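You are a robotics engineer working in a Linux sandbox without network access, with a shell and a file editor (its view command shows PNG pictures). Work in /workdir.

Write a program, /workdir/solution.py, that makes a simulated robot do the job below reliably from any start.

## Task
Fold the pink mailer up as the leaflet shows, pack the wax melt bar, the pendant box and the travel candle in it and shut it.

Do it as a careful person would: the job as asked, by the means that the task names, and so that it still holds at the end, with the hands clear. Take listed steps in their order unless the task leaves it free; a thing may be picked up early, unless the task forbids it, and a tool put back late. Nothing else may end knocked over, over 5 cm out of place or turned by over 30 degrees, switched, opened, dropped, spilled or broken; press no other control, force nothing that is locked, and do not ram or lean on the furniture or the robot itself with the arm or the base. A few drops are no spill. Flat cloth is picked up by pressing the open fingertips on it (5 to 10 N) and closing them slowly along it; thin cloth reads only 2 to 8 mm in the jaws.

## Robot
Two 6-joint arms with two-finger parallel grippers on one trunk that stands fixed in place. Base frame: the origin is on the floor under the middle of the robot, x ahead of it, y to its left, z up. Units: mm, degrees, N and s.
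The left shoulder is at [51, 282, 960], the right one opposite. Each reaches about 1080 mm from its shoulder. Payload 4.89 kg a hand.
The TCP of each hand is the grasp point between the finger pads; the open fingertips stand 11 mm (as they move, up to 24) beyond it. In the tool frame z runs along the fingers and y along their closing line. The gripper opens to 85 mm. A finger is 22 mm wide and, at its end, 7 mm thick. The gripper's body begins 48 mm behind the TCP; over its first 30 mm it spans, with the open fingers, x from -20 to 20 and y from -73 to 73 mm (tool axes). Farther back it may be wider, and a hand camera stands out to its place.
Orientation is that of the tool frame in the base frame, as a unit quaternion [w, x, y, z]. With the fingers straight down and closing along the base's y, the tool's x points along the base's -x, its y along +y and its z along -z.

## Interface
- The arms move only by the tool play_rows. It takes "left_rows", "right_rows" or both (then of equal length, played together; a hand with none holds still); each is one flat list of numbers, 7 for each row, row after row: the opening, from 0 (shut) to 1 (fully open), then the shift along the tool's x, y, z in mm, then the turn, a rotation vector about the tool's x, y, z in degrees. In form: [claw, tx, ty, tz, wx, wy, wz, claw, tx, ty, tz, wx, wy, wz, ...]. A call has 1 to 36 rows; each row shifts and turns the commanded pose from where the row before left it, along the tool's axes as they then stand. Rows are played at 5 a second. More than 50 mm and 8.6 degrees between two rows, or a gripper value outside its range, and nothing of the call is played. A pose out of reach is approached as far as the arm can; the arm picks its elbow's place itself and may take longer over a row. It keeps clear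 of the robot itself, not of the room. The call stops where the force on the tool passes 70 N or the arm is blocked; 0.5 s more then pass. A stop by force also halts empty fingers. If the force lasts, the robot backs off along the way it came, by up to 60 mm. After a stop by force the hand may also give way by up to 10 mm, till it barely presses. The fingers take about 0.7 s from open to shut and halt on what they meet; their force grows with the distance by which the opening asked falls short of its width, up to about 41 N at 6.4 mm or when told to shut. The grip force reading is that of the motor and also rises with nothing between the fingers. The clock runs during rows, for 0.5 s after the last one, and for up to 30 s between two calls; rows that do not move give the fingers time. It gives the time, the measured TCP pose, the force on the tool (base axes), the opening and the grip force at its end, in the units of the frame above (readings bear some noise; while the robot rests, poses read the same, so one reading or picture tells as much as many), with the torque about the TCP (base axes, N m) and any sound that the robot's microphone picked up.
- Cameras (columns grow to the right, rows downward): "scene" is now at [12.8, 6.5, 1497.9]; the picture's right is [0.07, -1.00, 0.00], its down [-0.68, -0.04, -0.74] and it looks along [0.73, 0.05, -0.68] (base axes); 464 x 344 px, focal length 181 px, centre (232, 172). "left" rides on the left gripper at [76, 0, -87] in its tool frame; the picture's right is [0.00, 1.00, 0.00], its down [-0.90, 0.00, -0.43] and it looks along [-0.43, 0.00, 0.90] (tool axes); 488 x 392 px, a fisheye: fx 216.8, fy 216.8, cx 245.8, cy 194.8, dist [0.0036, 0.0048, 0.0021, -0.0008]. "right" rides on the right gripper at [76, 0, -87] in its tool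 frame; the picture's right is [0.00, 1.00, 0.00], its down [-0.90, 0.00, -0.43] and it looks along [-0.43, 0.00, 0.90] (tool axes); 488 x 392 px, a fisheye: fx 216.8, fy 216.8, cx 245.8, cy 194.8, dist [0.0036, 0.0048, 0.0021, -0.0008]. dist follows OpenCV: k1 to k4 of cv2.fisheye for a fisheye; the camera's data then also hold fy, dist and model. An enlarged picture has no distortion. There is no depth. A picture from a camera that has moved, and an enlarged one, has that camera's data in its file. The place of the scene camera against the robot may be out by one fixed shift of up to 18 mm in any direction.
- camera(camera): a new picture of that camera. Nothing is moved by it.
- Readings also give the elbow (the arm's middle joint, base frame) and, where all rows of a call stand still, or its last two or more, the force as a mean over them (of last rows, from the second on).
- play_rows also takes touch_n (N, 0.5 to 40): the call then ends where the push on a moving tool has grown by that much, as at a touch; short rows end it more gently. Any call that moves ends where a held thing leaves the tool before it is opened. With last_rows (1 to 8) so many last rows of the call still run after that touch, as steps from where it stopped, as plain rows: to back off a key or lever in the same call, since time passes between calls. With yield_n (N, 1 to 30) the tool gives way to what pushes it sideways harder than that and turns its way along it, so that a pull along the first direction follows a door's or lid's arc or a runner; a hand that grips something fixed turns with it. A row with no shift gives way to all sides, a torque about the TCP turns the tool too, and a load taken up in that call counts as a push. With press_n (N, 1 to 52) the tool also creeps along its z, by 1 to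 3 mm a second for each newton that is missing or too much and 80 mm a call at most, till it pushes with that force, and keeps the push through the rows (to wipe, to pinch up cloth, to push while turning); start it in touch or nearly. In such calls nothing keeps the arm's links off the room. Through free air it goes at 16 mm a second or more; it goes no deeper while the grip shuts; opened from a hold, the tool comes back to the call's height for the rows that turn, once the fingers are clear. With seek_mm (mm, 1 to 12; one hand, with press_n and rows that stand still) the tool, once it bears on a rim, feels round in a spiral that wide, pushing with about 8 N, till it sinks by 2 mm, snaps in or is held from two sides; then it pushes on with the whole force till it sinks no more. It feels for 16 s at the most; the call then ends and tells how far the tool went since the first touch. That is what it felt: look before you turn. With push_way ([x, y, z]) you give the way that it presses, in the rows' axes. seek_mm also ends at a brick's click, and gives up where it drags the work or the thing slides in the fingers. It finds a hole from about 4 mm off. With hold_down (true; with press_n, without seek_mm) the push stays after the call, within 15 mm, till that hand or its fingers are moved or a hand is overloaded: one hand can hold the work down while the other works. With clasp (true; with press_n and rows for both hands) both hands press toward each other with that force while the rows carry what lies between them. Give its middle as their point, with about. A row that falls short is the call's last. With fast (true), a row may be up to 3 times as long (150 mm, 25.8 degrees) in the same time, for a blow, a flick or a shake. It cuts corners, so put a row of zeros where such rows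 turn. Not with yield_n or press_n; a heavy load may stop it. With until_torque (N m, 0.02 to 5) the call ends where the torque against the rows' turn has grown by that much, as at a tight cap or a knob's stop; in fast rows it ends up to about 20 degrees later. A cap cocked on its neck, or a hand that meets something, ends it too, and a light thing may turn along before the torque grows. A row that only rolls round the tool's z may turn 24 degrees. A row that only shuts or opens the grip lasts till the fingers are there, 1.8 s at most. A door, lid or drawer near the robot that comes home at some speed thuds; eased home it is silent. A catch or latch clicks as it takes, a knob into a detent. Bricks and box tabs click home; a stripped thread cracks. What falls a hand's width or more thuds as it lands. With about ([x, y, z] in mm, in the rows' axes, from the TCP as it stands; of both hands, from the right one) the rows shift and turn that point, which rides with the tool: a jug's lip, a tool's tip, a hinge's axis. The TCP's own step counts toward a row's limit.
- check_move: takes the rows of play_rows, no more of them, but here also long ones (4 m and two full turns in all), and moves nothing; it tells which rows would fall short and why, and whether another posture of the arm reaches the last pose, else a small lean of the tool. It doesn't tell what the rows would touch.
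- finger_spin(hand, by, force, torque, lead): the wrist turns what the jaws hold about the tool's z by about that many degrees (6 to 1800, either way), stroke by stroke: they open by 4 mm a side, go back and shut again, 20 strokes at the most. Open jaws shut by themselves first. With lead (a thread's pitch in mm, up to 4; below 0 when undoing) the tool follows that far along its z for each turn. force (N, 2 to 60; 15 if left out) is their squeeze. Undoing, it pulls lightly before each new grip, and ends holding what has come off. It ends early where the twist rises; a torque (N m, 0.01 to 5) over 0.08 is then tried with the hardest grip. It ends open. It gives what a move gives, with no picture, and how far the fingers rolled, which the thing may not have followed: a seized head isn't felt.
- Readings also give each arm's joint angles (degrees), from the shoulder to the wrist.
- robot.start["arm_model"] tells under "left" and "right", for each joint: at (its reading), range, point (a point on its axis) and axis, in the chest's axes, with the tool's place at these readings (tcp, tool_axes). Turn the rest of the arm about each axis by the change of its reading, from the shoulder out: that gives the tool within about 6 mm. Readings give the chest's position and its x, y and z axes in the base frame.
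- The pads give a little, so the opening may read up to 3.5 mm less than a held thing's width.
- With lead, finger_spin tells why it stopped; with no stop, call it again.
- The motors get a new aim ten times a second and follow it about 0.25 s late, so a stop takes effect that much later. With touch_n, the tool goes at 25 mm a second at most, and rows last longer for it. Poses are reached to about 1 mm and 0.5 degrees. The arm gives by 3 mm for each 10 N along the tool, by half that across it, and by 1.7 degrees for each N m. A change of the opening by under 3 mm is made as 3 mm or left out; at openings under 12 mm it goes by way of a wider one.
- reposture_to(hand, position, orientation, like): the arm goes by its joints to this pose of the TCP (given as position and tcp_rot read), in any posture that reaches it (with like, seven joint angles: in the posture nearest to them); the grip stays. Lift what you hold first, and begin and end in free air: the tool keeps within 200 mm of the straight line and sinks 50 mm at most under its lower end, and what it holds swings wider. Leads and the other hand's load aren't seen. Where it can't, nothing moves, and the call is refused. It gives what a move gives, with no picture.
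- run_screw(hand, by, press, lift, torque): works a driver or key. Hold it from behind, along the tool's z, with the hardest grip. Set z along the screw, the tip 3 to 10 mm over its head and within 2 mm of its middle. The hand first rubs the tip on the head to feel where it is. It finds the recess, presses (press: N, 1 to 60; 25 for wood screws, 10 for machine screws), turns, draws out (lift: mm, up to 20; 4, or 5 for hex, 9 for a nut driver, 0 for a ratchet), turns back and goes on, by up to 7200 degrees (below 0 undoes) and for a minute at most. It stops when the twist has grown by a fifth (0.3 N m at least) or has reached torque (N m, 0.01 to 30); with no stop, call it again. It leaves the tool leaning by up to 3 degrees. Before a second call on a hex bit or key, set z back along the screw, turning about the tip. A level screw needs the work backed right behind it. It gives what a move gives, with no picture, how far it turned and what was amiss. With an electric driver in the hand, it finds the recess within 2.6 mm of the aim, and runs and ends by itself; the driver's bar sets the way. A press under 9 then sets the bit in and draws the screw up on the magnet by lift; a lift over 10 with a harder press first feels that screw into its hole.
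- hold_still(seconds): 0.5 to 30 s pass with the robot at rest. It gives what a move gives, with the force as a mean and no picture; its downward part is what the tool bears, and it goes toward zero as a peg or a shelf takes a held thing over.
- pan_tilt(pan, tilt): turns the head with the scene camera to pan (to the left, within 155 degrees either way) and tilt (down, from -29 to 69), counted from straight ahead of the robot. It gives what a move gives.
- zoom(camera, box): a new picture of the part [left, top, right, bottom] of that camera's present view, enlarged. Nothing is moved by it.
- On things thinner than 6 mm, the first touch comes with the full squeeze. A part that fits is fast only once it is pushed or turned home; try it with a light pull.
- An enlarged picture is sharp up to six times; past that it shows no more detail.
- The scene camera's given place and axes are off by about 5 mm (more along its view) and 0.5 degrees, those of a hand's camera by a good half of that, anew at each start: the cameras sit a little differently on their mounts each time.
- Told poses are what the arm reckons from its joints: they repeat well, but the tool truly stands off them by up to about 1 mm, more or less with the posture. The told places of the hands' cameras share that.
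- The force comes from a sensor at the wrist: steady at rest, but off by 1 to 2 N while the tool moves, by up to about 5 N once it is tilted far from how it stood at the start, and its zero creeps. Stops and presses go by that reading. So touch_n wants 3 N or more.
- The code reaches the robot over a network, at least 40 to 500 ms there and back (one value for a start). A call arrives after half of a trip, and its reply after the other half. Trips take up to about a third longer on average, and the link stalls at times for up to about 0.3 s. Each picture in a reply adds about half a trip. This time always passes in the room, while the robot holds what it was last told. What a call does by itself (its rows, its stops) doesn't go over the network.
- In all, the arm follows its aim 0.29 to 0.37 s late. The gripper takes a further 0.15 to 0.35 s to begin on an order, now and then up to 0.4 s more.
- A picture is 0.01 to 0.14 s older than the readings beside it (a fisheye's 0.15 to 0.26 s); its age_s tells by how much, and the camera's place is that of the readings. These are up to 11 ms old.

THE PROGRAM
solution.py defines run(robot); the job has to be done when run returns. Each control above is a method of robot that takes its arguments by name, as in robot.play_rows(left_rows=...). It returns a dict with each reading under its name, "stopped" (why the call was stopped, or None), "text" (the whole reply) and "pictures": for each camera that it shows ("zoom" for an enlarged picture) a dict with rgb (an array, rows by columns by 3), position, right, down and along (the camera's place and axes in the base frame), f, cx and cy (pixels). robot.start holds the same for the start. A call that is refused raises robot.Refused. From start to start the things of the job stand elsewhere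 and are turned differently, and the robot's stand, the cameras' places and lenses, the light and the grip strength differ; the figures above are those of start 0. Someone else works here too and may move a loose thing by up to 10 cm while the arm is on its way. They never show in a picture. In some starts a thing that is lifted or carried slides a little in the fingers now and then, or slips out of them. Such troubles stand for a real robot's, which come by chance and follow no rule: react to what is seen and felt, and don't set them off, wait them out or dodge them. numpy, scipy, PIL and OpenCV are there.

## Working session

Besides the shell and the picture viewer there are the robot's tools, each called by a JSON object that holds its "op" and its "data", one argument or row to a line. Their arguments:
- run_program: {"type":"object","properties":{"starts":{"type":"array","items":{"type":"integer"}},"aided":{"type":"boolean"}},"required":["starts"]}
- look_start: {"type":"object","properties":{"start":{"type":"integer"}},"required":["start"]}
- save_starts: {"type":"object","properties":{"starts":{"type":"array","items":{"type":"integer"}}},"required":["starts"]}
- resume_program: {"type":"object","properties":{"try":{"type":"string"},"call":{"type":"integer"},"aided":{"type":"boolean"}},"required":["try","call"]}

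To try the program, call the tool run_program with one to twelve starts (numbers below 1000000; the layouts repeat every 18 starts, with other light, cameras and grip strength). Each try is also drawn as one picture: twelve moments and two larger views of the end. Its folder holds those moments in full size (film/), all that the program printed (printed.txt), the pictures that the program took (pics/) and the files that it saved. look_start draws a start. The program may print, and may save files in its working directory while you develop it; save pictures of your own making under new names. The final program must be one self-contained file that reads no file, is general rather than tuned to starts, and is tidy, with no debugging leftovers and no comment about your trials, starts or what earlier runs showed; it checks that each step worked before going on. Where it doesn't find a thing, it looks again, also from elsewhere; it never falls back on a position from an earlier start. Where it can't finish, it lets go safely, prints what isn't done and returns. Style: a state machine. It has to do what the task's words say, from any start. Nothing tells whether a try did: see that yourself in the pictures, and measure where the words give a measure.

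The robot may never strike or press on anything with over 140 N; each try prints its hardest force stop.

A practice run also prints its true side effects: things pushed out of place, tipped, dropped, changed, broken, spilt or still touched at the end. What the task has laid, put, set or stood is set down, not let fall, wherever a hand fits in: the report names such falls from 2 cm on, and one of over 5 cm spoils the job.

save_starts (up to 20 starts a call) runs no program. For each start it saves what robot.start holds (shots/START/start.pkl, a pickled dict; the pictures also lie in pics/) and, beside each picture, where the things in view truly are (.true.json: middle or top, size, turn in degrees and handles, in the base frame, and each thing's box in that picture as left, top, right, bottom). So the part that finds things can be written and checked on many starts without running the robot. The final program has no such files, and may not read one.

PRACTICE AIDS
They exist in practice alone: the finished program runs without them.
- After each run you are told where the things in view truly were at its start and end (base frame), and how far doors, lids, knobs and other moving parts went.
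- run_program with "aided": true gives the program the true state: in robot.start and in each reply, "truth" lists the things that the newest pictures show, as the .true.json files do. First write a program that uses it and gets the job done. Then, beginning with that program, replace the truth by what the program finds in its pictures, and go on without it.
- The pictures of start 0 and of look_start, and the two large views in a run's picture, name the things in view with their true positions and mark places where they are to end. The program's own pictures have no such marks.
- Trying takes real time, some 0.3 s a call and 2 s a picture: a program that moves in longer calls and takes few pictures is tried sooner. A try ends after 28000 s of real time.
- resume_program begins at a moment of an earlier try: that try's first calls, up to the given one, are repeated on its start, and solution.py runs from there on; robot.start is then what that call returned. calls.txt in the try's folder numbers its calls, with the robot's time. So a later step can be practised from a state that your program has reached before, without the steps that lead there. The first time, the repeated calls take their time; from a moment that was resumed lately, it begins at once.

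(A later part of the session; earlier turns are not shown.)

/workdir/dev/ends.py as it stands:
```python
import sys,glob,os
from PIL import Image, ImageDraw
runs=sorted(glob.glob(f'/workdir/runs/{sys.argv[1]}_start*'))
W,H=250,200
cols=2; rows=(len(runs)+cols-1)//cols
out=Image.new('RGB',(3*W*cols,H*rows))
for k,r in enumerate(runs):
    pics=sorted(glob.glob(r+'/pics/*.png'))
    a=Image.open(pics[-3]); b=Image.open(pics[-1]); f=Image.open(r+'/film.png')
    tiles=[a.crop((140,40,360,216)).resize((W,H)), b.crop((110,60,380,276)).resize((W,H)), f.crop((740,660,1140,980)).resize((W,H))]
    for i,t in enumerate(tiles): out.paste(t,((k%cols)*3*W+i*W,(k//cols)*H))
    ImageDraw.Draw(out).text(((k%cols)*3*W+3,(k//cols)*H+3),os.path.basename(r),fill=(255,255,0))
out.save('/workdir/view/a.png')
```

{"op": "run_program", "data": {
  "starts": [3100,3119,3138,3157,3176,3195,3214,3233,3252,3271]
}}

```text
start 3100: the program ran to its end; ended at 790 s after 303 calls; force stops 0; side effects: none; picture: runs/070_start3100/film.png
truly, at the start (base frame, mm): pink mailer middle [757.0, 226.0, 741.0], turned -106.0 degrees; wax melt bar middle [864.0, -168.0, 752.0], turned -90.0 degrees; pink mailer inside top [761.0, 225.0, 743.0], turned -106.0 degrees; pendant box middle [779.0, -165.0, 752.0], turned -97.0 degrees; travel candle middle [694.0, -161.0, 752.0], turned -87.0 degrees; pink mailer front wall middle [673.0, 250.0, 741.0], turned to 0.0 degrees (shut 90.0, open 0.0); order tray middle [779.0, -165.0, 745.0], turned -93.0 degrees; pink mailer right front ear middle [642.0, 141.0, 741.0], turned to -0.0 degrees (shut 90.0, open 0.0); pink mailer left front ear middle [706.0, 359.0, 741.0], turned to -0.0 degrees (shut 90.0, open 0.0); pink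 mailer right outer wall middle [721.0, 103.0, 741.0], turned to -0.0 degrees (shut 90.0, open 0.0); pink mailer left outer wall middle [793.0, 348.0, 741.0], turned to -0.0 degrees (shut 90.0, open 0.0); pink mailer right wall top middle [711.0, 67.0, 741.0], turned to 0.0 degrees (shut 90.0, open 0.0); pink mailer left wall top middle [803.0, 384.0, 741.0], turned to 0.0 degrees (shut 90.0, open 0.0); pink mailer right inner wall middle [701.0, 32.0, 741.0], turned to 0.0 degrees (shut 90.0, open 0.0); pink mailer back wall middle [842.0, 201.0, 741.0], turned to -0.0 degrees (shut 90.0, open 0.0); pink mailer left inner wall middle [814.0, 419.0, 741.0], turned to 0.0 degrees (shut 90.0, open 0.0)
truly, at the end (base frame, mm): pink mailer middle [697.0, 169.0, 741.0], turned -90.0 degrees; pink mailer right wall top middle [697.0, 79.0, 809.0], turned to 91.3 degrees (shut 90.0, open 0.0); pink mailer right outer wall middle [697.0, 76.0, 776.0], turned to 89.6 degrees (shut 90.0, open 0.0); pink mailer right lid wing middle [698.0, 88.0, 782.0], turned to 92.0 degrees (shut 90.0, open 0.0); pink mailer left wall top middle [697.0, 260.0, 810.0], turned to 89.3 degrees (shut 90.0, open 0.0); pink mailer left outer wall middle [697.0, 263.0, 776.0], turned to 89.6 degrees (shut 90.0, open 0.0); pink mailer left inner wall middle [697.0, 256.0, 776.0], turned to 90.1 degrees (shut 90.0, open 0.0); pink mailer lid middle [697.0, 169.0, 807.0], turned to 91.4 degrees (shut 90.0, open 0.0); order tray middle [779.0, -165.0, 745.0], turned -93.0 degrees; pink mailer front wall middle [642.0, 169.0, 775.0], turned to 89.3 degrees (shut 90.0, open 0.0)
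truly, parts that move: pink mailer front wall turns from 90 (shut) to 0 (open) degrees: 0 at the start, -3 to 89.7 on the way, 89.3 at the end; pink mailer right front ear turns from 90 (shut) to 0 (open) degrees: -0 at the start, -0 to 157.5 on the way, 89.5 at the end; pink mailer left front ear turns from 90 (shut) to 0 (open) degrees: -0 at the start, -0 to 154.8 on the way, 89.5 at the end; pink mailer right outer wall turns from 90 (shut) to 0 (open) degrees: -0 at the start, -0 to 90.4 on the way, 89.6 at the end; pink mailer left outer wall turns from 90 (shut) to 0 (open) degrees: -0 at the start, -2.2 to 90.4 on the way, 89.6 at the end; pink mailer right wall top turns from 90 (shut) to 0 (open) degrees: 0 at the start, 0 to 99 on the way, 91.3 at the end; pink mailer left wall top turns from 90 (shut) to 0 (open) degrees: 0 at the start, 0 to 99.2 on the way, 89.3 at the end; pink mailer right inner wall turns from 90 (shut) to 0 (open) degrees: 0 at the start, 0 to 110.8 on the way, 88.1 at the end
The mailer is folded, packed and shut.

start 3119: the program ran to its end; ended at 827 s after 313 calls; force stops 0; side effects: none; picture: runs/070_start3119/film.png
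truly, at the start (base frame, mm): pink mailer middle [728.0, 232.0, 741.0], turned -113.0 degrees; wax melt bar middle [922.0, -84.0, 752.0], turned -66.0 degrees; pink mailer inside top [732.0, 230.0, 743.0], turned -113.0 degrees; pendant box middle [843.0, -114.0, 752.0], turned -73.0 degrees; travel candle middle [764.0, -144.0, 752.0], turned -63.0 degrees; pink mailer front wall middle [648.0, 267.0, 741.0], turned to 0.0 degrees (shut 90.0, open 0.0); pink mailer right front ear middle [603.0, 162.0, 741.0], turned to -0.0 degrees (shut 90.0, open 0.0); pink mailer left front ear middle [694.0, 371.0, 741.0], turned to -0.0 degrees (shut 90.0, open 0.0); pink mailer right outer wall middle [678.0, 115.0, 741.0], turned to -0.0 degrees (shut 90.0, open 0.0); pink mailer right wall top middle [663.0, 81.0, 741.0], turned to 0.0 degrees (shut 90.0, open 0.0); pink mailer left outer wall middle [779.0, 349.0, 741.0], turned to -0.0 degrees (shut 90.0, open 0.0); pink mailer right inner wall middle [648.0, 47.0, 741.0], turned to 0.0 degrees (shut 90.0, open 0.0); pink mailer left wall top middle [794.0, 383.0, 741.0], turned to 0.0 degrees (shut 90.0, open 0.0); pink mailer back wall middle [809.0, 197.0, 741.0], turned to -0.0 degrees (shut 90.0, open 0.0); pink mailer right back ear middle [762.0, 93.0, 741.0], turned to 0.0 degrees (shut 90.0, open 0.0); pink mailer left inner wall middle [808.0, 417.0, 741.0], turned to 0.0 degrees (shut 90.0, open 0.0)
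truly, at the end (base frame, mm): pink mailer middle [695.0, 169.0, 741.0], turned -90.0 degrees; pink mailer right wall top middle [695.0, 79.0, 810.0], turned to 90.2 degrees (shut 90.0, open 0.0); pink mailer right outer wall middle [695.0, 76.0, 776.0], turned to 89.6 degrees (shut 90.0, open 0.0); pink mailer right lid wing middle [696.0, 88.0, 782.0], turned to 92.1 degrees (shut 90.0, open 0.0); pink mailer left wall top middle [695.0, 259.0, 810.0], turned to 88.3 degrees (shut 90.0, open 0.0); pink mailer left outer wall middle [695.0, 263.0, 776.0], turned to 89.6 degrees (shut 90.0, open 0.0); pink mailer left inner wall middle [695.0, 256.0, 776.0], turned to 91.1 degrees (shut 90.0, open 0.0); pink mailer lid middle [695.0, 169.0, 807.0], turned to 91.4 degrees (shut 90.0, open 0.0); order tray middle [843.0, -114.0, 745.0], turned -69.0 degrees; pink mailer front wall middle [641.0, 169.0, 775.0], turned to 89.3 degrees (shut 90.0, open 0.0)
truly, parts that move: pink mailer front wall turns from 90 (shut) to 0 (open) degrees: 0 at the start, -2.9 to 89.9 on the way, 89.3 at the end; pink mailer right front ear turns from 90 (shut) to 0 (open) degrees: -0 at the start, -0 to 156 on the way, 89.6 at the end; pink mailer left front ear turns from 90 (shut) to 0 (open) degrees: -0 at the start, -0 to 154 on the way, 89.5 at the end; pink mailer right outer wall turns from 90 (shut) to 0 (open) degrees: -0 at the start, -0 to 90.4 on the way, 89.6 at the end; pink mailer right wall top turns from 90 (shut) to 0 (open) degrees: 0 at the start, 0 to 99.3 on the way, 90.2 at the end; pink mailer left outer wall turns from 90 (shut) to 0 (open) degrees: -0 at the start, -0 to 90.4 on the way, 89.6 at the end; pink mailer right inner wall turns from 90 (shut) to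 0 (open) degrees: 0 at the start, 0 to 109.6 on the way, 89.2 at the end; pink mailer left wall top turns from 90 (shut) to 0 (open) degrees: 0 at the start, 0 to 99.3 on the way, 88.3 at the end
The mailer is folded, packed and shut.

start 3138: the program ran to its end; ended at 883 s after 304 calls; force stops 0; side effects: none; picture: runs/070_start3138/film.png
truly, at the start (base frame, mm): pink mailer middle [789.0, 186.0, 741.0], turned -128.0 degrees; wax melt bar middle [856.0, -139.0, 752.0], turned -88.0 degrees; pink mailer inside top [792.0, 184.0, 743.0], turned -128.0 degrees; pendant box middle [771.0, -138.0, 752.0], turned -95.0 degrees; travel candle middle [686.0, -137.0, 752.0], turned -85.0 degrees; order tray middle [771.0, -138.0, 745.0], turned -91.0 degrees; pink mailer right front ear middle [651.0, 151.0, 741.0], turned to -0.0 degrees (shut 90.0, open 0.0); pink mailer front wall middle [720.0, 241.0, 741.0], turned to 0.0 degrees (shut 90.0, open 0.0); pink mailer right outer wall middle [710.0, 86.0, 741.0], turned to -0.0 degrees (shut 90.0, open 0.0); pink mailer right wall top middle [687.0, 57.0, 741.0], turned to 0.0 degrees (shut 90.0, open 0.0); pink mailer right inner wall middle [664.0, 28.0, 741.0], turned to 0.0 degrees (shut 90.0, open 0.0); pink mailer left front ear middle [792.0, 329.0, 741.0], turned to -0.0 degrees (shut 90.0, open 0.0); yellow rainbow t-shirt middle [994.0, -399.0, 773.0], its own corners (two of the hem, then the upper outer ends) [[928.0, -402.0, 741.0], [984.0, -404.0, 741.0], [1022.0, -498.0, 741.0], [936.0, -321.0, 746.0]], the middle of its top edge [1077.0, -405.0, 742.0], 20% lying open
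truly, at the end (base frame, mm): pink mailer middle [698.0, 170.0, 741.0], turned -90.0 degrees; pink mailer right wall top middle [697.0, 80.0, 809.0], turned to 91.8 degrees (shut 90.0, open 0.0); pink mailer right outer wall middle [697.0, 76.0, 776.0], turned to 89.6 degrees (shut 90.0, open 0.0); pink mailer right lid wing middle [699.0, 89.0, 782.0], turned to 93.3 degrees (shut 90.0, open 0.0); pink mailer left wall top middle [698.0, 260.0, 810.0], turned to 89.5 degrees (shut 90.0, open 0.0); pink mailer left outer wall middle [698.0, 264.0, 776.0], turned to 89.6 degrees (shut 90.0, open 0.0); order tray middle [771.0, -138.0, 745.0], turned -91.0 degrees; pink mailer left inner wall middle [698.0, 256.0, 776.0], turned to 89.9 degrees (shut 90.0, open 0.0); pink mailer lid middle [698.0, 170.0, 807.0], turned to 91.4 degrees (shut 90.0, open 0.0); pink mailer front wall middle [643.0, 170.0, 775.0], turned to 89.3 degrees (shut 90.0, open 0.0)
truly, parts that move: pink mailer right front ear turns from 90 (shut) to 0 (open) degrees: -0 at the start, -0 to 156.9 on the way, 89.6 at the end; pink mailer front wall turns from 90 (shut) to 0 (open) degrees: 0 at the start, -3 to 90.1 on the way, 89.3 at the end; pink mailer right outer wall turns from 90 (shut) to 0 (open) degrees: -0 at the start, -0 to 90.4 on the way, 89.6 at the end; pink mailer right wall top turns from 90 (shut) to 0 (open) degrees: 0 at the start, 0 to 99.2 on the way, 91.8 at the end; pink mailer right inner wall turns from 90 (shut) to 0 (open) degrees: 0 at the start, 0 to 108.7 on the way, 87.6 at the end; pink mailer left front ear turns from 90 (shut) to 0 (open) degrees: -0 at the start, -0 to 153.9 on the way, 89.5 at the end; pink mailer back wall turns from 90 (shut) to 0 (open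) degrees: -0 at the start, -0.3 to 158.7 on the way, 91 at the end; pink mailer left outer wall turns from 90 (shut) to 0 (open) degrees: -0 at the start, -0 to 90.4 on the way, 89.6 at the end
The mailer is folded, packed and shut.

start 3157: the program ran to its end; ended at 786 s after 324 calls; force stops 0; side effects: none; picture: runs/070_start3157/film.png
truly, at the start (base frame, mm): pink mailer middle [735.0, 146.0, 741.0], turned -58.0 degrees; wax melt bar middle [860.0, -179.0, 752.0], turned -87.0 degrees; pink mailer inside top [739.0, 149.0, 743.0], turned -58.0 degrees; pendant box middle [775.0, -178.0, 752.0], turned -94.0 degrees; travel candle middle [690.0, -177.0, 752.0], turned -84.0 degrees; pink mailer left front ear middle [601.0, 196.0, 741.0], turned to -0.0 degrees (shut 90.0, open 0.0); pink mailer left outer wall middle [667.0, 254.0, 741.0], turned to -0.0 degrees (shut 90.0, open 0.0); pink mailer left wall top middle [647.0, 286.0, 741.0], turned to 0.0 degrees (shut 90.0, open 0.0); pink mailer front wall middle [661.0, 100.0, 741.0], turned to 0.0 degrees (shut 90.0, open 0.0); pink mailer left inner wall middle [628.0, 317.0, 741.0], turned to 0.0 degrees (shut 90.0, open 0.0); pink mailer left back ear middle [748.0, 289.0, 741.0], turned to 0.0 degrees (shut 90.0, open 0.0); pink mailer back wall middle [810.0, 194.0, 741.0], turned to -0.0 degrees (shut 90.0, open 0.0); order tray middle [775.0, -178.0, 745.0], turned -90.0 degrees; pink mailer right front ear middle [723.0, 4.0, 741.0], turned to -0.0 degrees (shut 90.0, open 0.0); pink mailer left lid wing middle [825.0, 330.0, 741.0], turned to 0.0 degrees (shut 90.0, open 0.0); pink mailer right outer wall middle [804.0, 39.0, 741.0], turned to -0.0 degrees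 (shut 90.0, open 0.0)
truly, at the end (base frame, mm): pink mailer right wall top middle [697.0, 81.0, 809.0], turned to 93.0 degrees (shut 90.0, open 0.0); pink mailer right outer wall middle [698.0, 78.0, 776.0], turned to 89.6 degrees (shut 90.0, open 0.0); pink mailer right lid wing middle [699.0, 90.0, 782.0], turned to 91.2 degrees (shut 90.0, open 0.0); pink mailer left wall top middle [696.0, 261.0, 809.0], turned to 92.0 degrees (shut 90.0, open 0.0); pink mailer left outer wall middle [696.0, 265.0, 776.0], turned to 89.6 degrees (shut 90.0, open 0.0); pink mailer left inner wall middle [696.0, 258.0, 776.0], turned to 87.4 degrees (shut 90.0, open 0.0); pink mailer lid middle [697.0, 171.0, 807.0], turned to 91.4 degrees (shut 90.0, open 0.0); order tray middle [775.0, -178.0, 745.0], turned -90.0 degrees; pink mailer front wall middle [642.0, 171.0, 775.0], turned to 89.3 degrees (shut 90.0, open 0.0)
truly, parts that move: pink mailer left front ear turns from 90 (shut) to 0 (open) degrees: -0 at the start, -0 to 152.2 on the way, 89.5 at the end; pink mailer left outer wall turns from 90 (shut) to 0 (open) degrees: -0 at the start, -0 to 90.4 on the way, 89.6 at the end; pink mailer left wall top turns from 90 (shut) to 0 (open) degrees: 0 at the start, 0 to 99.4 on the way, 92 at the end; pink mailer front wall turns from 90 (shut) to 0 (open) degrees: 0 at the start, -3.1 to 89.9 on the way, 89.3 at the end; pink mailer left inner wall turns from 90 (shut) to 0 (open) degrees: 0 at the start, 0 to 109.3 on the way, 87.4 at the end; pink mailer left back ear turns from 90 (shut) to 0 (open) degrees: 0 at the start, -71.7 to 157.4 on the way, 89.5 at the end; pink mailer back wall turns from 90 (shut) to 0 (open) degrees: -0 at the start, -0.4 to 159.2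 on the way, 91 at the end; pink mailer right front ear turns from 90 (shut) to 0 (open) degrees: -0 at the start, -0 to 156.4 on the way, 89.5 at the end
Did not manage to take the travel candle (try 1).
The mailer is folded, packed and shut.

start 3176: the program ran to its end; ended at 854 s after 381 calls; force stops 0; side effects: none; picture: runs/070_start3176/film.png
truly, at the start (base frame, mm): pink mailer middle [742.0, 244.0, 741.0], turned -78.0 degrees; wax melt bar middle [920.0, 6.0, 752.0], turned 10.0 degrees; pink mailer inside top [746.0, 245.0, 743.0], turned -78.0 degrees; pendant box middle [930.0, -78.0, 752.0], turned 3.0 degrees; travel candle middle [940.0, -163.0, 752.0], turned 13.0 degrees; pink mailer left front ear middle [634.0, 338.0, 741.0], turned to -0.0 degrees (shut 90.0, open 0.0); pink mailer front wall middle [656.0, 226.0, 741.0], turned to 0.0 degrees (shut 90.0, open 0.0); pink mailer left outer wall middle [716.0, 369.0, 741.0], turned to -0.0 degrees (shut 90.0, open 0.0); pink mailer right front ear middle [681.0, 115.0, 741.0], turned to -0.0 degrees (shut 90.0, open 0.0); pink mailer left wall top middle [708.0, 406.0, 741.0], turned to 0.0 degrees (shut 90.0, open 0.0); pink mailer left inner wall middle [700.0, 442.0, 741.0], turned to 0.0 degrees (shut 90.0, open 0.0); pink mailer right outer wall middle [768.0, 120.0, 741.0], turned to -0.0 degrees (shut 90.0, open 0.0); pink mailer left back ear middle [803.0, 374.0, 741.0], turned to 0.0 degrees (shut 90.0, open 0.0); pink mailer back wall middle [828.0, 263.0, 741.0], turned to -0.0 degrees (shut 90.0, open 0.0); pink mailer right wall top middle [776.0, 83.0, 741.0], turned to 0.0 degrees (shut 90.0, open 0.0); pink mailer right inner wall middle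 [783.0, 47.0, 741.0], turned to 0.0 degrees (shut 90.0, open 0.0)
truly, at the end (base frame, mm): pink mailer middle [695.0, 170.0, 741.0], turned -89.0 degrees; pink mailer right wall top middle [696.0, 80.0, 810.0], turned to 89.2 degrees (shut 90.0, open 0.0); pink mailer right outer wall middle [696.0, 77.0, 776.0], turned to 89.6 degrees (shut 90.0, open 0.0); pink mailer right lid wing middle [698.0, 89.0, 782.0], turned to 92.1 degrees (shut 90.0, open 0.0); pink mailer left wall top middle [694.0, 260.0, 810.0], turned to 90.4 degrees (shut 90.0, open 0.0); pink mailer left outer wall middle [694.0, 264.0, 776.0], turned to 89.6 degrees (shut 90.0, open 0.0); pink mailer left inner wall middle [694.0, 257.0, 776.0], turned to 89.0 degrees (shut 90.0, open 0.0); pink mailer lid middle [695.0, 170.0, 807.0], turned to 91.4 degrees (shut 90.0, open 0.0); pink mailer front wall middle [641.0, 169.0, 775.0], turned to 89.3 degrees (shut 90.0, open 0.0); order tray middle [930.0, -78.0, 745.0], turned 7.0 degrees
truly, parts that move: pink mailer left front ear turns from 90 (shut) to 0 (open) degrees: -0 at the start, -0 to 155 on the way, 89.5 at the end; pink mailer front wall turns from 90 (shut) to 0 (open) degrees: 0 at the start, -3 to 90.1 on the way, 89.3 at the end; pink mailer left outer wall turns from 90 (shut) to 0 (open) degrees: -0 at the start, -0 to 90.4 on the way, 89.6 at the end; pink mailer right front ear turns from 90 (shut) to 0 (open) degrees: -0 at the start, -0 to 153.7 on the way, 89.8 at the end; pink mailer left wall top turns from 90 (shut) to 0 (open) degrees: 0 at the start, 0 to 99.4 on the way, 90.4 at the end; pink mailer left inner wall turns from 90 (shut) to 0 (open) degrees: 0 at the start, 0 to 110.2 on the way, 89 at the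 end; pink mailer right outer wall turns from 90 (shut) to 0 (open) degrees: -0 at the start, -0 to 90.4 on the way, 89.6 at the end; pink mailer left back ear turns from 90 (shut) to 0 (open) degrees: 0 at the start, -72.6 to 156.8 on the way, 89.5 at the end
Did not manage to take the wax melt bar (try 1).
Did not manage to take the wax melt bar (try 2).
Did not manage to take the wax melt bar (try 3).
The mailer is folded, packed and shut.

start 3195: the program ran to its end; ended at 771 s after 313 calls; force stops 0; side effects: none; picture: runs/070_start3195/film.png
truly, at the start (base frame, mm): pink mailer middle [754.0, 175.0, 741.0], turned -85.0 degrees; wax melt bar middle [932.0, -257.0, 752.0], turned 169.0 degrees; pink mailer inside top [758.0, 176.0, 743.0], turned -85.0 degrees; pendant box middle [953.0, -175.0, 752.0], turned 162.0 degrees; travel candle middle [974.0, -93.0, 752.0], turned 172.0 degrees; pink mailer front wall middle [666.0, 168.0, 741.0], turned to 0.0 degrees (shut 90.0, open 0.0); pink mailer left front ear middle [658.0, 281.0, 741.0], turned to -0.0 degrees (shut 90.0, open 0.0); pink mailer right front ear middle [677.0, 54.0, 741.0], turned to -0.0 degrees (shut 90.0, open 0.0); pink mailer left outer wall middle [743.0, 302.0, 741.0], turned to -0.0 degrees (shut 90.0, open 0.0); pink mailer left wall top middle [739.0, 339.0, 741.0], turned to 0.0 degrees (shut 90.0, open 0.0); pink mailer left inner wall middle [736.0, 376.0, 741.0], turned to 0.0 degrees (shut 90.0, open 0.0); pink mailer right outer wall middle [765.0, 48.0, 741.0], turned to -0.0 degrees (shut 90.0, open 0.0); pink mailer back wall middle [842.0, 183.0, 741.0], turned to -0.0 degrees (shut 90.0, open 0.0); pink mailer left back ear middle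 [830.0, 296.0, 741.0], turned to 0.0 degrees (shut 90.0, open 0.0); pink mailer right wall top middle [768.0, 11.0, 741.0], turned to 0.0 degrees (shut 90.0, open 0.0); pink mailer right inner wall middle [771.0, -26.0, 741.0], turned to 0.0 degrees (shut 90.0, open 0.0)
truly, at the end (base frame, mm): pink mailer right wall top middle [695.0, 79.0, 809.0], turned to 92.9 degrees (shut 90.0, open 0.0); pink mailer right outer wall middle [695.0, 76.0, 776.0], turned to 89.6 degrees (shut 90.0, open 0.0); pink mailer right lid wing middle [697.0, 88.0, 782.0], turned to 92.3 degrees (shut 90.0, open 0.0); pink mailer left wall top middle [696.0, 259.0, 810.0], turned to 88.0 degrees (shut 90.0, open 0.0); pink mailer left outer wall middle [696.0, 263.0, 776.0], turned to 89.6 degrees (shut 90.0, open 0.0); pink mailer left inner wall middle [696.0, 256.0, 776.0], turned to 91.4 degrees (shut 90.0, open 0.0); pink mailer lid middle [696.0, 169.0, 807.0], turned to 91.4 degrees (shut 90.0, open 0.0); pink mailer front wall middle [641.0, 170.0, 775.0], turned to 89.4 degrees (shut 90.0, open 0.0); order tray middle [953.0, -175.0, 745.0], turned 166.0 degrees
truly, parts that move: pink mailer front wall turns from 90 (shut) to 0 (open) degrees: 0 at the start, -2.9 to 89.9 on the way, 89.4 at the end; pink mailer left front ear turns from 90 (shut) to 0 (open) degrees: -0 at the start, -0 to 153.6 on the way, 89.5 at the end; pink mailer right front ear turns from 90 (shut) to 0 (open) degrees: -0 at the start, -0 to 155.3 on the way, 89.6 at the end; pink mailer left outer wall turns from 90 (shut) to 0 (open) degrees: -0 at the start, -1.2 to 90.4 on the way, 89.6 at the end; pink mailer left wall top turns from 90 (shut) to 0 (open) degrees: 0 at the start, 0 to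 99.2 on the way, 88 at the end; pink mailer left inner wall turns from 90 (shut) to 0 (open) degrees: 0 at the start, 0 to 109.6 on the way, 91.4 at the end; pink mailer right outer wall turns from 90 (shut) to 0 (open) degrees: -0 at the start, -0 to 90.4 on the way, 89.6 at the end; pink mailer back wall turns from 90 (shut) to 0 (open) degrees: -0 at the start, -0.3 to 159.1 on the way, 91 at the end
The mailer is folded, packed and shut.

start 3214: the program ran to its end; ended at 820 s after 328 calls; force stops 0; side effects: none; picture: runs/070_start3214/film.png
truly, at the start (base frame, mm): pink mailer middle [768.0, 226.0, 741.0], turned -123.0 degrees; wax melt bar middle [986.0, -119.0, 752.0], turned -78.0 degrees; pink mailer inside top [771.0, 224.0, 743.0], turned -123.0 degrees; pendant box middle [902.0, -133.0, 752.0], turned -85.0 degrees; travel candle middle [819.0, -146.0, 752.0], turned -75.0 degrees; pink mailer right front ear middle [633.0, 179.0, 741.0], turned to -0.0 degrees (shut 90.0, open 0.0); pink mailer front wall middle [694.0, 274.0, 741.0], turned to 0.0 degrees (shut 90.0, open 0.0); order tray middle [902.0, -133.0, 745.0], turned -81.0 degrees; pink mailer right outer wall middle [698.0, 120.0, 741.0], turned to -0.0 degrees (shut 90.0, open 0.0); pink mailer right wall top middle [678.0, 89.0, 741.0], turned to 0.0 degrees (shut 90.0, open 0.0); pink mailer right inner wall middle [658.0, 58.0, 741.0], turned to 0.0 degrees (shut 90.0, open 0.0); pink mailer left front ear middle [758.0, 369.0, 741.0], turned to -0.0 degrees (shut 90.0, open 0.0); yellow rainbow t-shirt middle [994.0, -349.0, 773.0], its own corners (two of the hem, then the upper outer ends) [[928.0, -352.0, 741.0], [984.0, -354.0, 741.0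], [1022.0, -448.0, 741.0], [936.0, -271.0, 746.0]], the middle of its top edge [1077.0, -355.0, 742.0], 20% lying open
truly, at the end (base frame, mm): pink mailer middle [699.0, 171.0, 741.0], turned -89.0 degrees; pink mailer right wall top middle [700.0, 80.0, 809.0], turned to 92.1 degrees (shut 90.0, open 0.0); pink mailer right outer wall middle [700.0, 77.0, 776.0], turned to 89.6 degrees (shut 90.0, open 0.0); pink mailer right lid wing middle [702.0, 90.0, 782.0], turned to 92.9 degrees (shut 90.0, open 0.0); pink mailer left wall top middle [698.0, 261.0, 810.0], turned to 88.4 degrees (shut 90.0, open 0.0); pink mailer left outer wall middle [697.0, 264.0, 776.0], turned to 89.6 degrees (shut 90.0, open 0.0); pink mailer left inner wall middle [698.0, 257.0, 776.0], turned to 91.0 degrees (shut 90.0, open 0.0); pink mailer lid middle [699.0, 171.0, 807.0], turned to 91.4 degrees (shut 90.0, open 0.0); pink mailer front wall middle [644.0, 170.0, 775.0], turned to 89.3 degrees (shut 90.0, open 0.0); order tray middle [903.0, -133.0, 745.0], turned -81.0 degrees
truly, parts that move: pink mailer right front ear turns from 90 (shut) to 0 (open) degrees: -0 at the start, -0 to 155.5 on the way, 89.5 at the end; pink mailer front wall turns from 90 (shut) to 0 (open) degrees: 0 at the start, -3.1 to 90.1 on the way, 89.3 at the end; pink mailer right outer wall turns from 90 (shut) to 0 (open) degrees: -0 at the start, -0 to 90.4 on the way, 89.6 at the end; pink mailer right wall top turns from 90 (shut) to 0 (open) degrees: 0 at the start, 0 to 99.3 on the way, 92.1 at the end; pink mailer right inner wall turns from 90 (shut) to 0 (open) degrees: 0 at the start, 0 to 109.5 on the way, 87.3 at the end; pink mailer left front ear turns from 90 (shut) to 0 (open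) degrees: -0 at the start, -0 to 155.8 on the way, 89.5 at the end; pink mailer back wall turns from 90 (shut) to 0 (open) degrees: -0 at the start, -0.4 to 159.5 on the way, 91 at the end; pink mailer left outer wall turns from 90 (shut) to 0 (open) degrees: -0 at the start, -0 to 90.4 on the way, 89.6 at the end
The mailer is folded, packed and shut.

start 3233: the program ran to its end; ended at 89 s after 65 calls; force stops 0; side effects: none; picture: runs/070_start3233/film.png
truly, at the start (base frame, mm): pink mailer middle [747.0, 59.0, 741.0], turned -85.0 degrees; wax melt bar middle [742.0, -408.0, 752.0], turned -170.0 degrees; pink mailer inside top [751.0, 60.0, 743.0], turned -85.0 degrees; pendant box middle [732.0, -324.0, 752.0], turned -177.0 degrees; travel candle middle [723.0, -240.0, 752.0], turned -167.0 degrees; pink mailer left front ear middle [650.0, 165.0, 741.0], turned to -0.0 degrees (shut 90.0, open 0.0); pink mailer front wall middle [660.0, 51.0, 741.0], turned to 0.0 degrees (shut 90.0, open 0.0); pink mailer left outer wall middle [735.0, 186.0, 741.0], turned to -0.0 degrees (shut 90.0, open 0.0); pink mailer left wall top middle [732.0, 224.0, 741.0], turned to 0.0 degrees (shut 90.0, open 0.0); order tray middle [732.0, -324.0, 745.0], turned -173.0 degrees; pink mailer left inner wall middle [728.0, 260.0, 741.0], turned to 0.0 degrees (shut 90.0, open 0.0); pink mailer right front ear middle [672.0, -62.0, 741.0], turned to -0.0 degrees (shut 90.0, open 0.0); pink mailer left back ear middle [823.0, 181.0, 741.0], turned to 0.0 degrees (shut 90.0, open 0.0); pink mailer right inner wall middle [766.0, -141.0, 741.0], turned to 0.0 degrees (shut 90.0, open 0.0); pink mailer back wall middle [835.0, 68.0, 741.0],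 turned to -0.0 degrees (shut 90.0, open 0.0)
truly, at the end (base frame, mm): pink mailer middle [669.0, 151.0, 741.0], turned -91.0 degrees; wax melt bar middle [742.0, -408.0, 752.0], turned -170.0 degrees; pink mailer inside top [673.0, 151.0, 743.0], turned -91.0 degrees; pendant box middle [732.0, -324.0, 752.0], turned -177.0 degrees; travel candle middle [723.0, -240.0, 752.0], turned -167.0 degrees; pink mailer back wall middle [758.0, 150.0, 742.0], turned to 0.0 degrees (shut 90.0, open 0.0); pink mailer front wall middle [582.0, 153.0, 742.0], turned to 0.0 degrees (shut 90.0, open 0.0); pink mailer left outer wall middle [671.0, 279.0, 742.0], turned to 0.0 degrees (shut 90.0, open 0.0); pink mailer right outer wall middle [668.0, 24.0, 741.0], turned to -0.0 degrees (shut 90.0, open 0.0); pink mailer left back ear middle [758.0, 264.0, 742.0], turned to 0.0 degrees (shut 90.0, open 0.0); pink mailer right back ear middle [754.0, 36.0, 742.0], turned to 0.0 degrees (shut 90.0, open 0.0); pink mailer left front ear middle [585.0, 266.0, 742.0], turned to 0.0 degrees (shut 90.0, open 0.0); pink mailer right front ear middle [581.0, 39.0, 742.0], turned to 0.0 degrees (shut 90.0, open 0.0); pink mailer lid middle [844.0, 149.0, 742.0], turned to -0.0 degrees (shut 90.0, open 0.0); pink mailer left wall top middle [672.0, 316.0, 742.0], turned to -0.0 degrees (shut 90.0, open 0.0); pink mailer right wall top middle [667.0, -14.0, 742.0], turned to 0.0 degrees (shut 90.0, open 0.0)
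truly, parts that move: pink mailer left front ear turns from 90 (shut) to 0 (open) degrees: -0 at the start, -0 to -0 on the way, 0 at the end; pink mailer front wall turns from 90 (shut) to 0 (open) degrees: 0 at the start, 0 to 0 on the way, 0 at the end; pink mailer left outer wall turns from 90 (shut) to 0 (open) degrees: -0 at the start, -0 to -0 on the way, 0 at the end; pink mailer left wall top turns from 90 (shut) to 0 (open) degrees: 0 at the start, 0 to 0 on the way, -0 at the end; pink mailer left inner wall turns from 90 (shut) to 0 (open) degrees: 0 at the start, 0 to 0 on the way, -0 at the end; pink mailer right front ear turns from 90 (shut) to 0 (open) degrees: -0 at the start, -0 to -0 on the way, 0 at the end; pink mailer left back ear turns from 90 (shut) to 0 (open) degrees: 0 at the start, 0 to 0 on the way, 0 at the end; pink mailer right inner wall turns from 90 (shut) to 0 (open) degrees: 0 at the start, 0 to 0 on the way, 0 at the end
Did not manage to draw the blank near (try 1).
Did not manage to draw the blank near (try 2).
Did not manage to draw the blank near (try 3).
Did not manage to draw the blank near (try 4).
Did not manage to draw the blank near (try 5).
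Did not manage to draw the blank near (try 6).
Not done: find the blank; find the table's edge; draw the blank near; calibrate the cameras; draw the blank to the table's edge; fold the back wall; fold the front wall; fold the left back ear; fold the left front ear; pass the front wall to the left hand; fold the right back ear; fold the right front ear; roll the right side wall over; lock the right side wall; pass the front wall to the right hand; roll the left side wall over; lock the left side wall; set the box on the table; take the wax melt bar; lay the wax melt bar in; push the wax melt bar aside; take the pendant box; lay the pendant box in; push the pendant box aside; take the travel candle; lay the travel candle in; fold the right wing; pass the rim to the right hand; fold the left wing; fold the tuck flap; shut the lid; clear the hands.

start 3252: the program ran to its end; ended at 883 s after 296 calls; force stops 0; side effects: none; picture: runs/070_start3252/film.png
truly, at the start (base frame, mm): pink mailer middle [772.0, 235.0, 741.0], turned -101.0 degrees; wax melt bar middle [784.0, -279.0, 752.0], turned -159.0 degrees; pink mailer inside top [776.0, 234.0, 743.0], turned -101.0 degrees; pendant box middle [759.0, -198.0, 752.0], turned -166.0 degrees; travel candle middle [733.0, -117.0, 752.0], turned -156.0 degrees; order tray middle [759.0, -198.0, 745.0], turned -162.0 degrees; pink mailer front wall middle [686.0, 252.0, 741.0], turned to 0.0 degrees (shut 90.0, open 0.0); pink mailer right front ear middle [665.0, 140.0, 741.0], turned to -0.0 degrees (shut 90.0, open 0.0); pink mailer left front ear middle [709.0, 364.0, 741.0], turned to -0.0 degrees (shut 90.0, open 0.0); pink mailer right outer wall middle [747.0, 110.0, 741.0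], turned to -0.0 degrees (shut 90.0, open 0.0); pink mailer left outer wall middle [797.0, 360.0, 741.0], turned to -0.0 degrees (shut 90.0, open 0.0); pink mailer right wall top middle [740.0, 73.0, 741.0], turned to 0.0 degrees (shut 90.0, open 0.0); pink mailer left wall top middle [804.0, 397.0, 741.0], turned to 0.0 degrees (shut 90.0, open 0.0); pink mailer right inner wall middle [733.0, 37.0, 741.0], turned to 0.0 degrees (shut 90.0, open 0.0); pink mailer left inner wall middle [811.0, 433.0, 741.0], turned to 0.0 degrees (shut 90.0, open 0.0); pink mailer back wall middle [859.0, 218.0, 741.0], turned to -0.0 degrees (shut 90.0, open 0.0)
truly, at the end (base frame, mm): pink mailer middle [698.0, 170.0, 741.0], turned -90.0 degrees; pink mailer right wall top middle [699.0, 80.0, 810.0], turned to 89.3 degrees (shut 90.0, open 0.0); pink mailer right outer wall middle [699.0, 77.0, 776.0], turned to 89.6 degrees (shut 90.0, open 0.0); pink mailer right lid wing middle [700.0, 89.0, 782.0], turned to 91.4 degrees (shut 90.0, open 0.0); pink mailer left wall top middle [698.0, 260.0, 809.0], turned to 91.3 degrees (shut 90.0, open 0.0); pink mailer right inner wall middle [699.0, 84.0, 776.0], turned to 90.1 degrees (shut 90.0, open 0.0); pink mailer left outer wall middle [698.0, 264.0, 776.0], turned to 89.6 degrees (shut 90.0, open 0.0); pink mailer left inner wall middle [698.0, 256.0, 776.0], turned to 88.1 degrees (shut 90.0, open 0.0); pink mailer lid middle [699.0, 170.0, 807.0], turned to 91.4 degrees (shut 90.0, open 0.0); order tray middle [760.0, -197.0, 745.0], turned -162.0 degrees; pink mailer front wall middle [644.0, 170.0, 775.0], turned to 89.3 degrees (shut 90.0, open 0.0)
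truly, parts that move: pink mailer front wall turns from 90 (shut) to 0 (open) degrees: 0 at the start, -3 to 90 on the way, 89.3 at the end; pink mailer right front ear turns from 90 (shut) to 0 (open) degrees: -0 at the start, -0 to 157.2 on the way, 89.7 at the end; pink mailer left front ear turns from 90 (shut) to 0 (open) degrees: -0 at the start, -0 to 152.8 on the way, 89.5 at the end; pink mailer right outer wall turns from 90 (shut) to 0 (open) degrees: -0 at the start, -0.1 to 90.5 on the way, 89.6 at the end; pink mailer left outer wall turns from 90 (shut) to 0 (open) degrees: -0 at the start, -1.1 to 90.4 on the way, 89.6 at the end; pink mailer right wall top turns from 90 (shut) to 0 (open) degrees: 0 at the start, 0 to 98.8 on the way, 89.3 at the end; pink mailer left wall top turns from 90 (shut) to 0 (open) degrees: 0 at the start, 0 to 99.2 on the way, 91.3 at the end; pink mailer right inner wall turns from 90 (shut) to 0 (open) degrees: 0 at the start, 0 to 109 on the way, 90.1 at the end
The mailer is folded, packed and shut.

start 3271: the program ran to its end; ended at 787 s after 314 calls; force stops 0; side effects: none; picture: runs/070_start3271/film.png
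truly, at the start (base frame, mm): pink mailer middle [732.0, 306.0, 741.0], turned -76.0 degrees; wax melt bar middle [725.0, -94.0, 752.0], turned 15.0 degrees; pink mailer inside top [735.0, 307.0, 743.0], turned -76.0 degrees; pendant box middle [742.0, -177.0, 752.0], turned 8.0 degrees; travel candle middle [760.0, -260.0, 752.0], turned 18.0 degrees; pink mailer left outer wall middle [700.0, 430.0, 741.0], turned to -0.0 degrees (shut 90.0, open 0.0); pink mailer front wall middle [647.0, 285.0, 741.0], turned to 0.0 degrees (shut 90.0, open 0.0); pink mailer back wall middle [817.0, 328.0, 741.0], turned to -0.0 degrees (shut 90.0, open 0.0); pink mailer left front ear middle [620.0, 395.0, 741.0], turned to -0.0 degrees (shut 90.0, open 0.0); pink mailer left back ear middle [787.0, 438.0, 741.0], turned to 0.0 degrees (shut 90.0, open 0.0); pink mailer left wall top middle [691.0, 466.0, 741.0], turned to 0.0 degrees (shut 90.0, open 0.0); pink mailer left inner wall middle [682.0, 502.0, 741.0], turned to 0.0 degrees (shut 90.0, open 0.0); pink mailer right outer wall middle [763.0, 183.0, 741.0], turned to -0.0 degrees (shut 90.0, open 0.0); pink mailer right front ear middle [676.0, 175.0, 741.0], turned to -0.0 degrees (shut 90.0, open 0.0); pink mailer right back ear middle [844.0, 217.0, 741.0], turned to 0.0 degrees (shut 90.0, open 0.0); pink mailer lid middle [901.0, 349.0, 741.0], turned to -0.0 degrees (shut 90.0, open 0.0)
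truly, at the end (base frame, mm): pink mailer middle [698.0, 169.0, 741.0], turned -90.0 degrees; pink mailer right wall top middle [697.0, 79.0, 809.0], turned to 92.0 degrees (shut 90.0, open 0.0); pink mailer right outer wall middle [697.0, 75.0, 776.0], turned to 89.6 degrees (shut 90.0, open 0.0); pink mailer right lid wing middle [699.0, 88.0, 782.0], turned to 93.2 degrees (shut 90.0, open 0.0); pink mailer left wall top middle [698.0, 259.0, 810.0], turned to 89.2 degrees (shut 90.0, open 0.0); pink mailer left outer wall middle [698.0, 263.0, 776.0], turned to 89.6 degrees (shut 90.0, open 0.0); pink mailer left inner wall middle [698.0, 255.0, 776.0], turned to 90.1 degrees (shut 90.0, open 0.0); pink mailer lid middle [698.0, 169.0, 807.0], turned to 91.4 degrees (shut 90.0, open 0.0); order tray middle [743.0, -177.0, 745.0], turned 12.0 degrees; pink mailer front wall middle [643.0, 169.0, 775.0], turned to 89.3 degrees (shut 90.0, open 0.0)
truly, parts that move: pink mailer left outer wall turns from 90 (shut) to 0 (open) degrees: -0 at the start, -0 to 90.4 on the way, 89.6 at the end; pink mailer front wall turns from 90 (shut) to 0 (open) degrees: 0 at the start, -3 to 90.1 on the way, 89.3 at the end; pink mailer back wall turns from 90 (shut) to 0 (open) degrees: -0 at the start, -0.3 to 159.5 on the way, 91 at the end; pink mailer left front ear turns from 90 (shut) to 0 (open) degrees: -0 at the start, -0 to 156.1 on the way, 89.5 at the end; pink mailer left back ear turns from 90 (shut) to 0 (open) degrees: 0 at the start, -72.8 to 159.2 on the way, 89.5 at the end; pink mailer left wall top turns from 90 (shut) to 0 (open) degrees: 0 at the start, 0 to 99.3 on the way, 89.2 at the end; pink mailer left inner wall turns from 90 (shut) to 0 (open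) degrees: 0 at the start, 0 to 105.4 on the way, 90.1 at the end; pink mailer right outer wall turns from 90 (shut) to 0 (open) degrees: -0 at the start, -0 to 90.4 on the way, 89.6 at the end
Did not manage to take the pendant box (try 1).
The mailer is folded, packed and shut.
```

```bash
cd /workdir; cp solution.py solution_070.py; cp -r src src_070; cut -c1-160 runs/070_start3233/calls.txt | head -70; ls runs/070_start3233/pics; python3 dev/ends.py 070
```

```text
1 1.4 s play_rows
2 1.5 s camera
3 6.5 s play_rows
4 6.6 s camera
5 9.6 s play_rows
6 9.8 s camera
7 11.4 s play_rows
8 11.6 s camera
9 13.2 s play_rows
10 13.3 s camera
11 15.6 s play_rows
12 15.8 s camera
13 18.1 s play_rows
14 19.1 s play_rows
15 20.1 s play_rows
16 21.1 s play_rows
17 21.3 s camera
18 23.5 s play_rows
19 23.7 s camera
20 25.7 s play_rows
21 29.4 s play_rows
22 30.8 s play_rows
23 35.1 s play_rows
24 36.1 s play_rows
25 38.3 s play_rows
26 38.5 s camera
27 40.1 s play_rows
28 40.2 s camera
29 41.9 s play_rows
30 42.0 s camera
31 44.3 s play_rows
32 44.5 s camera
33 47.3 s play_rows
34 47.5 s camera
35 49.8 s play_rows
36 49.9 s camera
37 51.5 s play_rows
38 51.7 s camera
39 53.3 s play_rows
40 53.5 s camera
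41 55.5 s play_rows
42 59.4 s play_rows
43 60.8 s play_rows
44 63.2 s play_rows
45 64.2 s play_rows
46 66.5 s play_rows
47 66.6 s camera
48 68.2 s play_rows
49 68.4 s camera
50 70.1 s play_rows
51 70.2 s camera
52 72.5 s play_rows
53 72.7 s camera
54 75.5 s play_rows
55 75.6 s camera
56 77.9 s play_rows
57 78.0 s camera
58 79.7 s play_rows
59 79.8 s camera
60 81.6 s play_rows
61 81.8 s camera
62 83.0 s play_rows
63 85.6 s play_rows
64 86.6 s play_rows
65 89.2 s play_rows
000_left.json
000_left.png
000_right.json
000_right.png
000_scene.json
000_scene.png
002_left.json
002_left.png
005_left.json
005_left.png
007_left.json
007_left.png
009_left.json
009_left.png
012_right.json
012_right.png
014_left.json
014_left.png
020_left.json
020_left.png
023_left.json
023_left.png
032_left.json
032_left.png
034_left.json
034_left.png
037_right.json
037_right.png
039_left.json
039_left.png
042_left.json
042_left.png
044_left.json
044_left.png
046_left.json
046_left.png
049_left.json
049_left.png
058_left.json
058_left.png
060_left.json
060_left.png
062_right.json
062_right.png
065_left.json
065_left.png
067_left.json
067_left.png
070_left.json
070_left.png
072_left.json
072_left.png
074_left.json
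074_left.png
```

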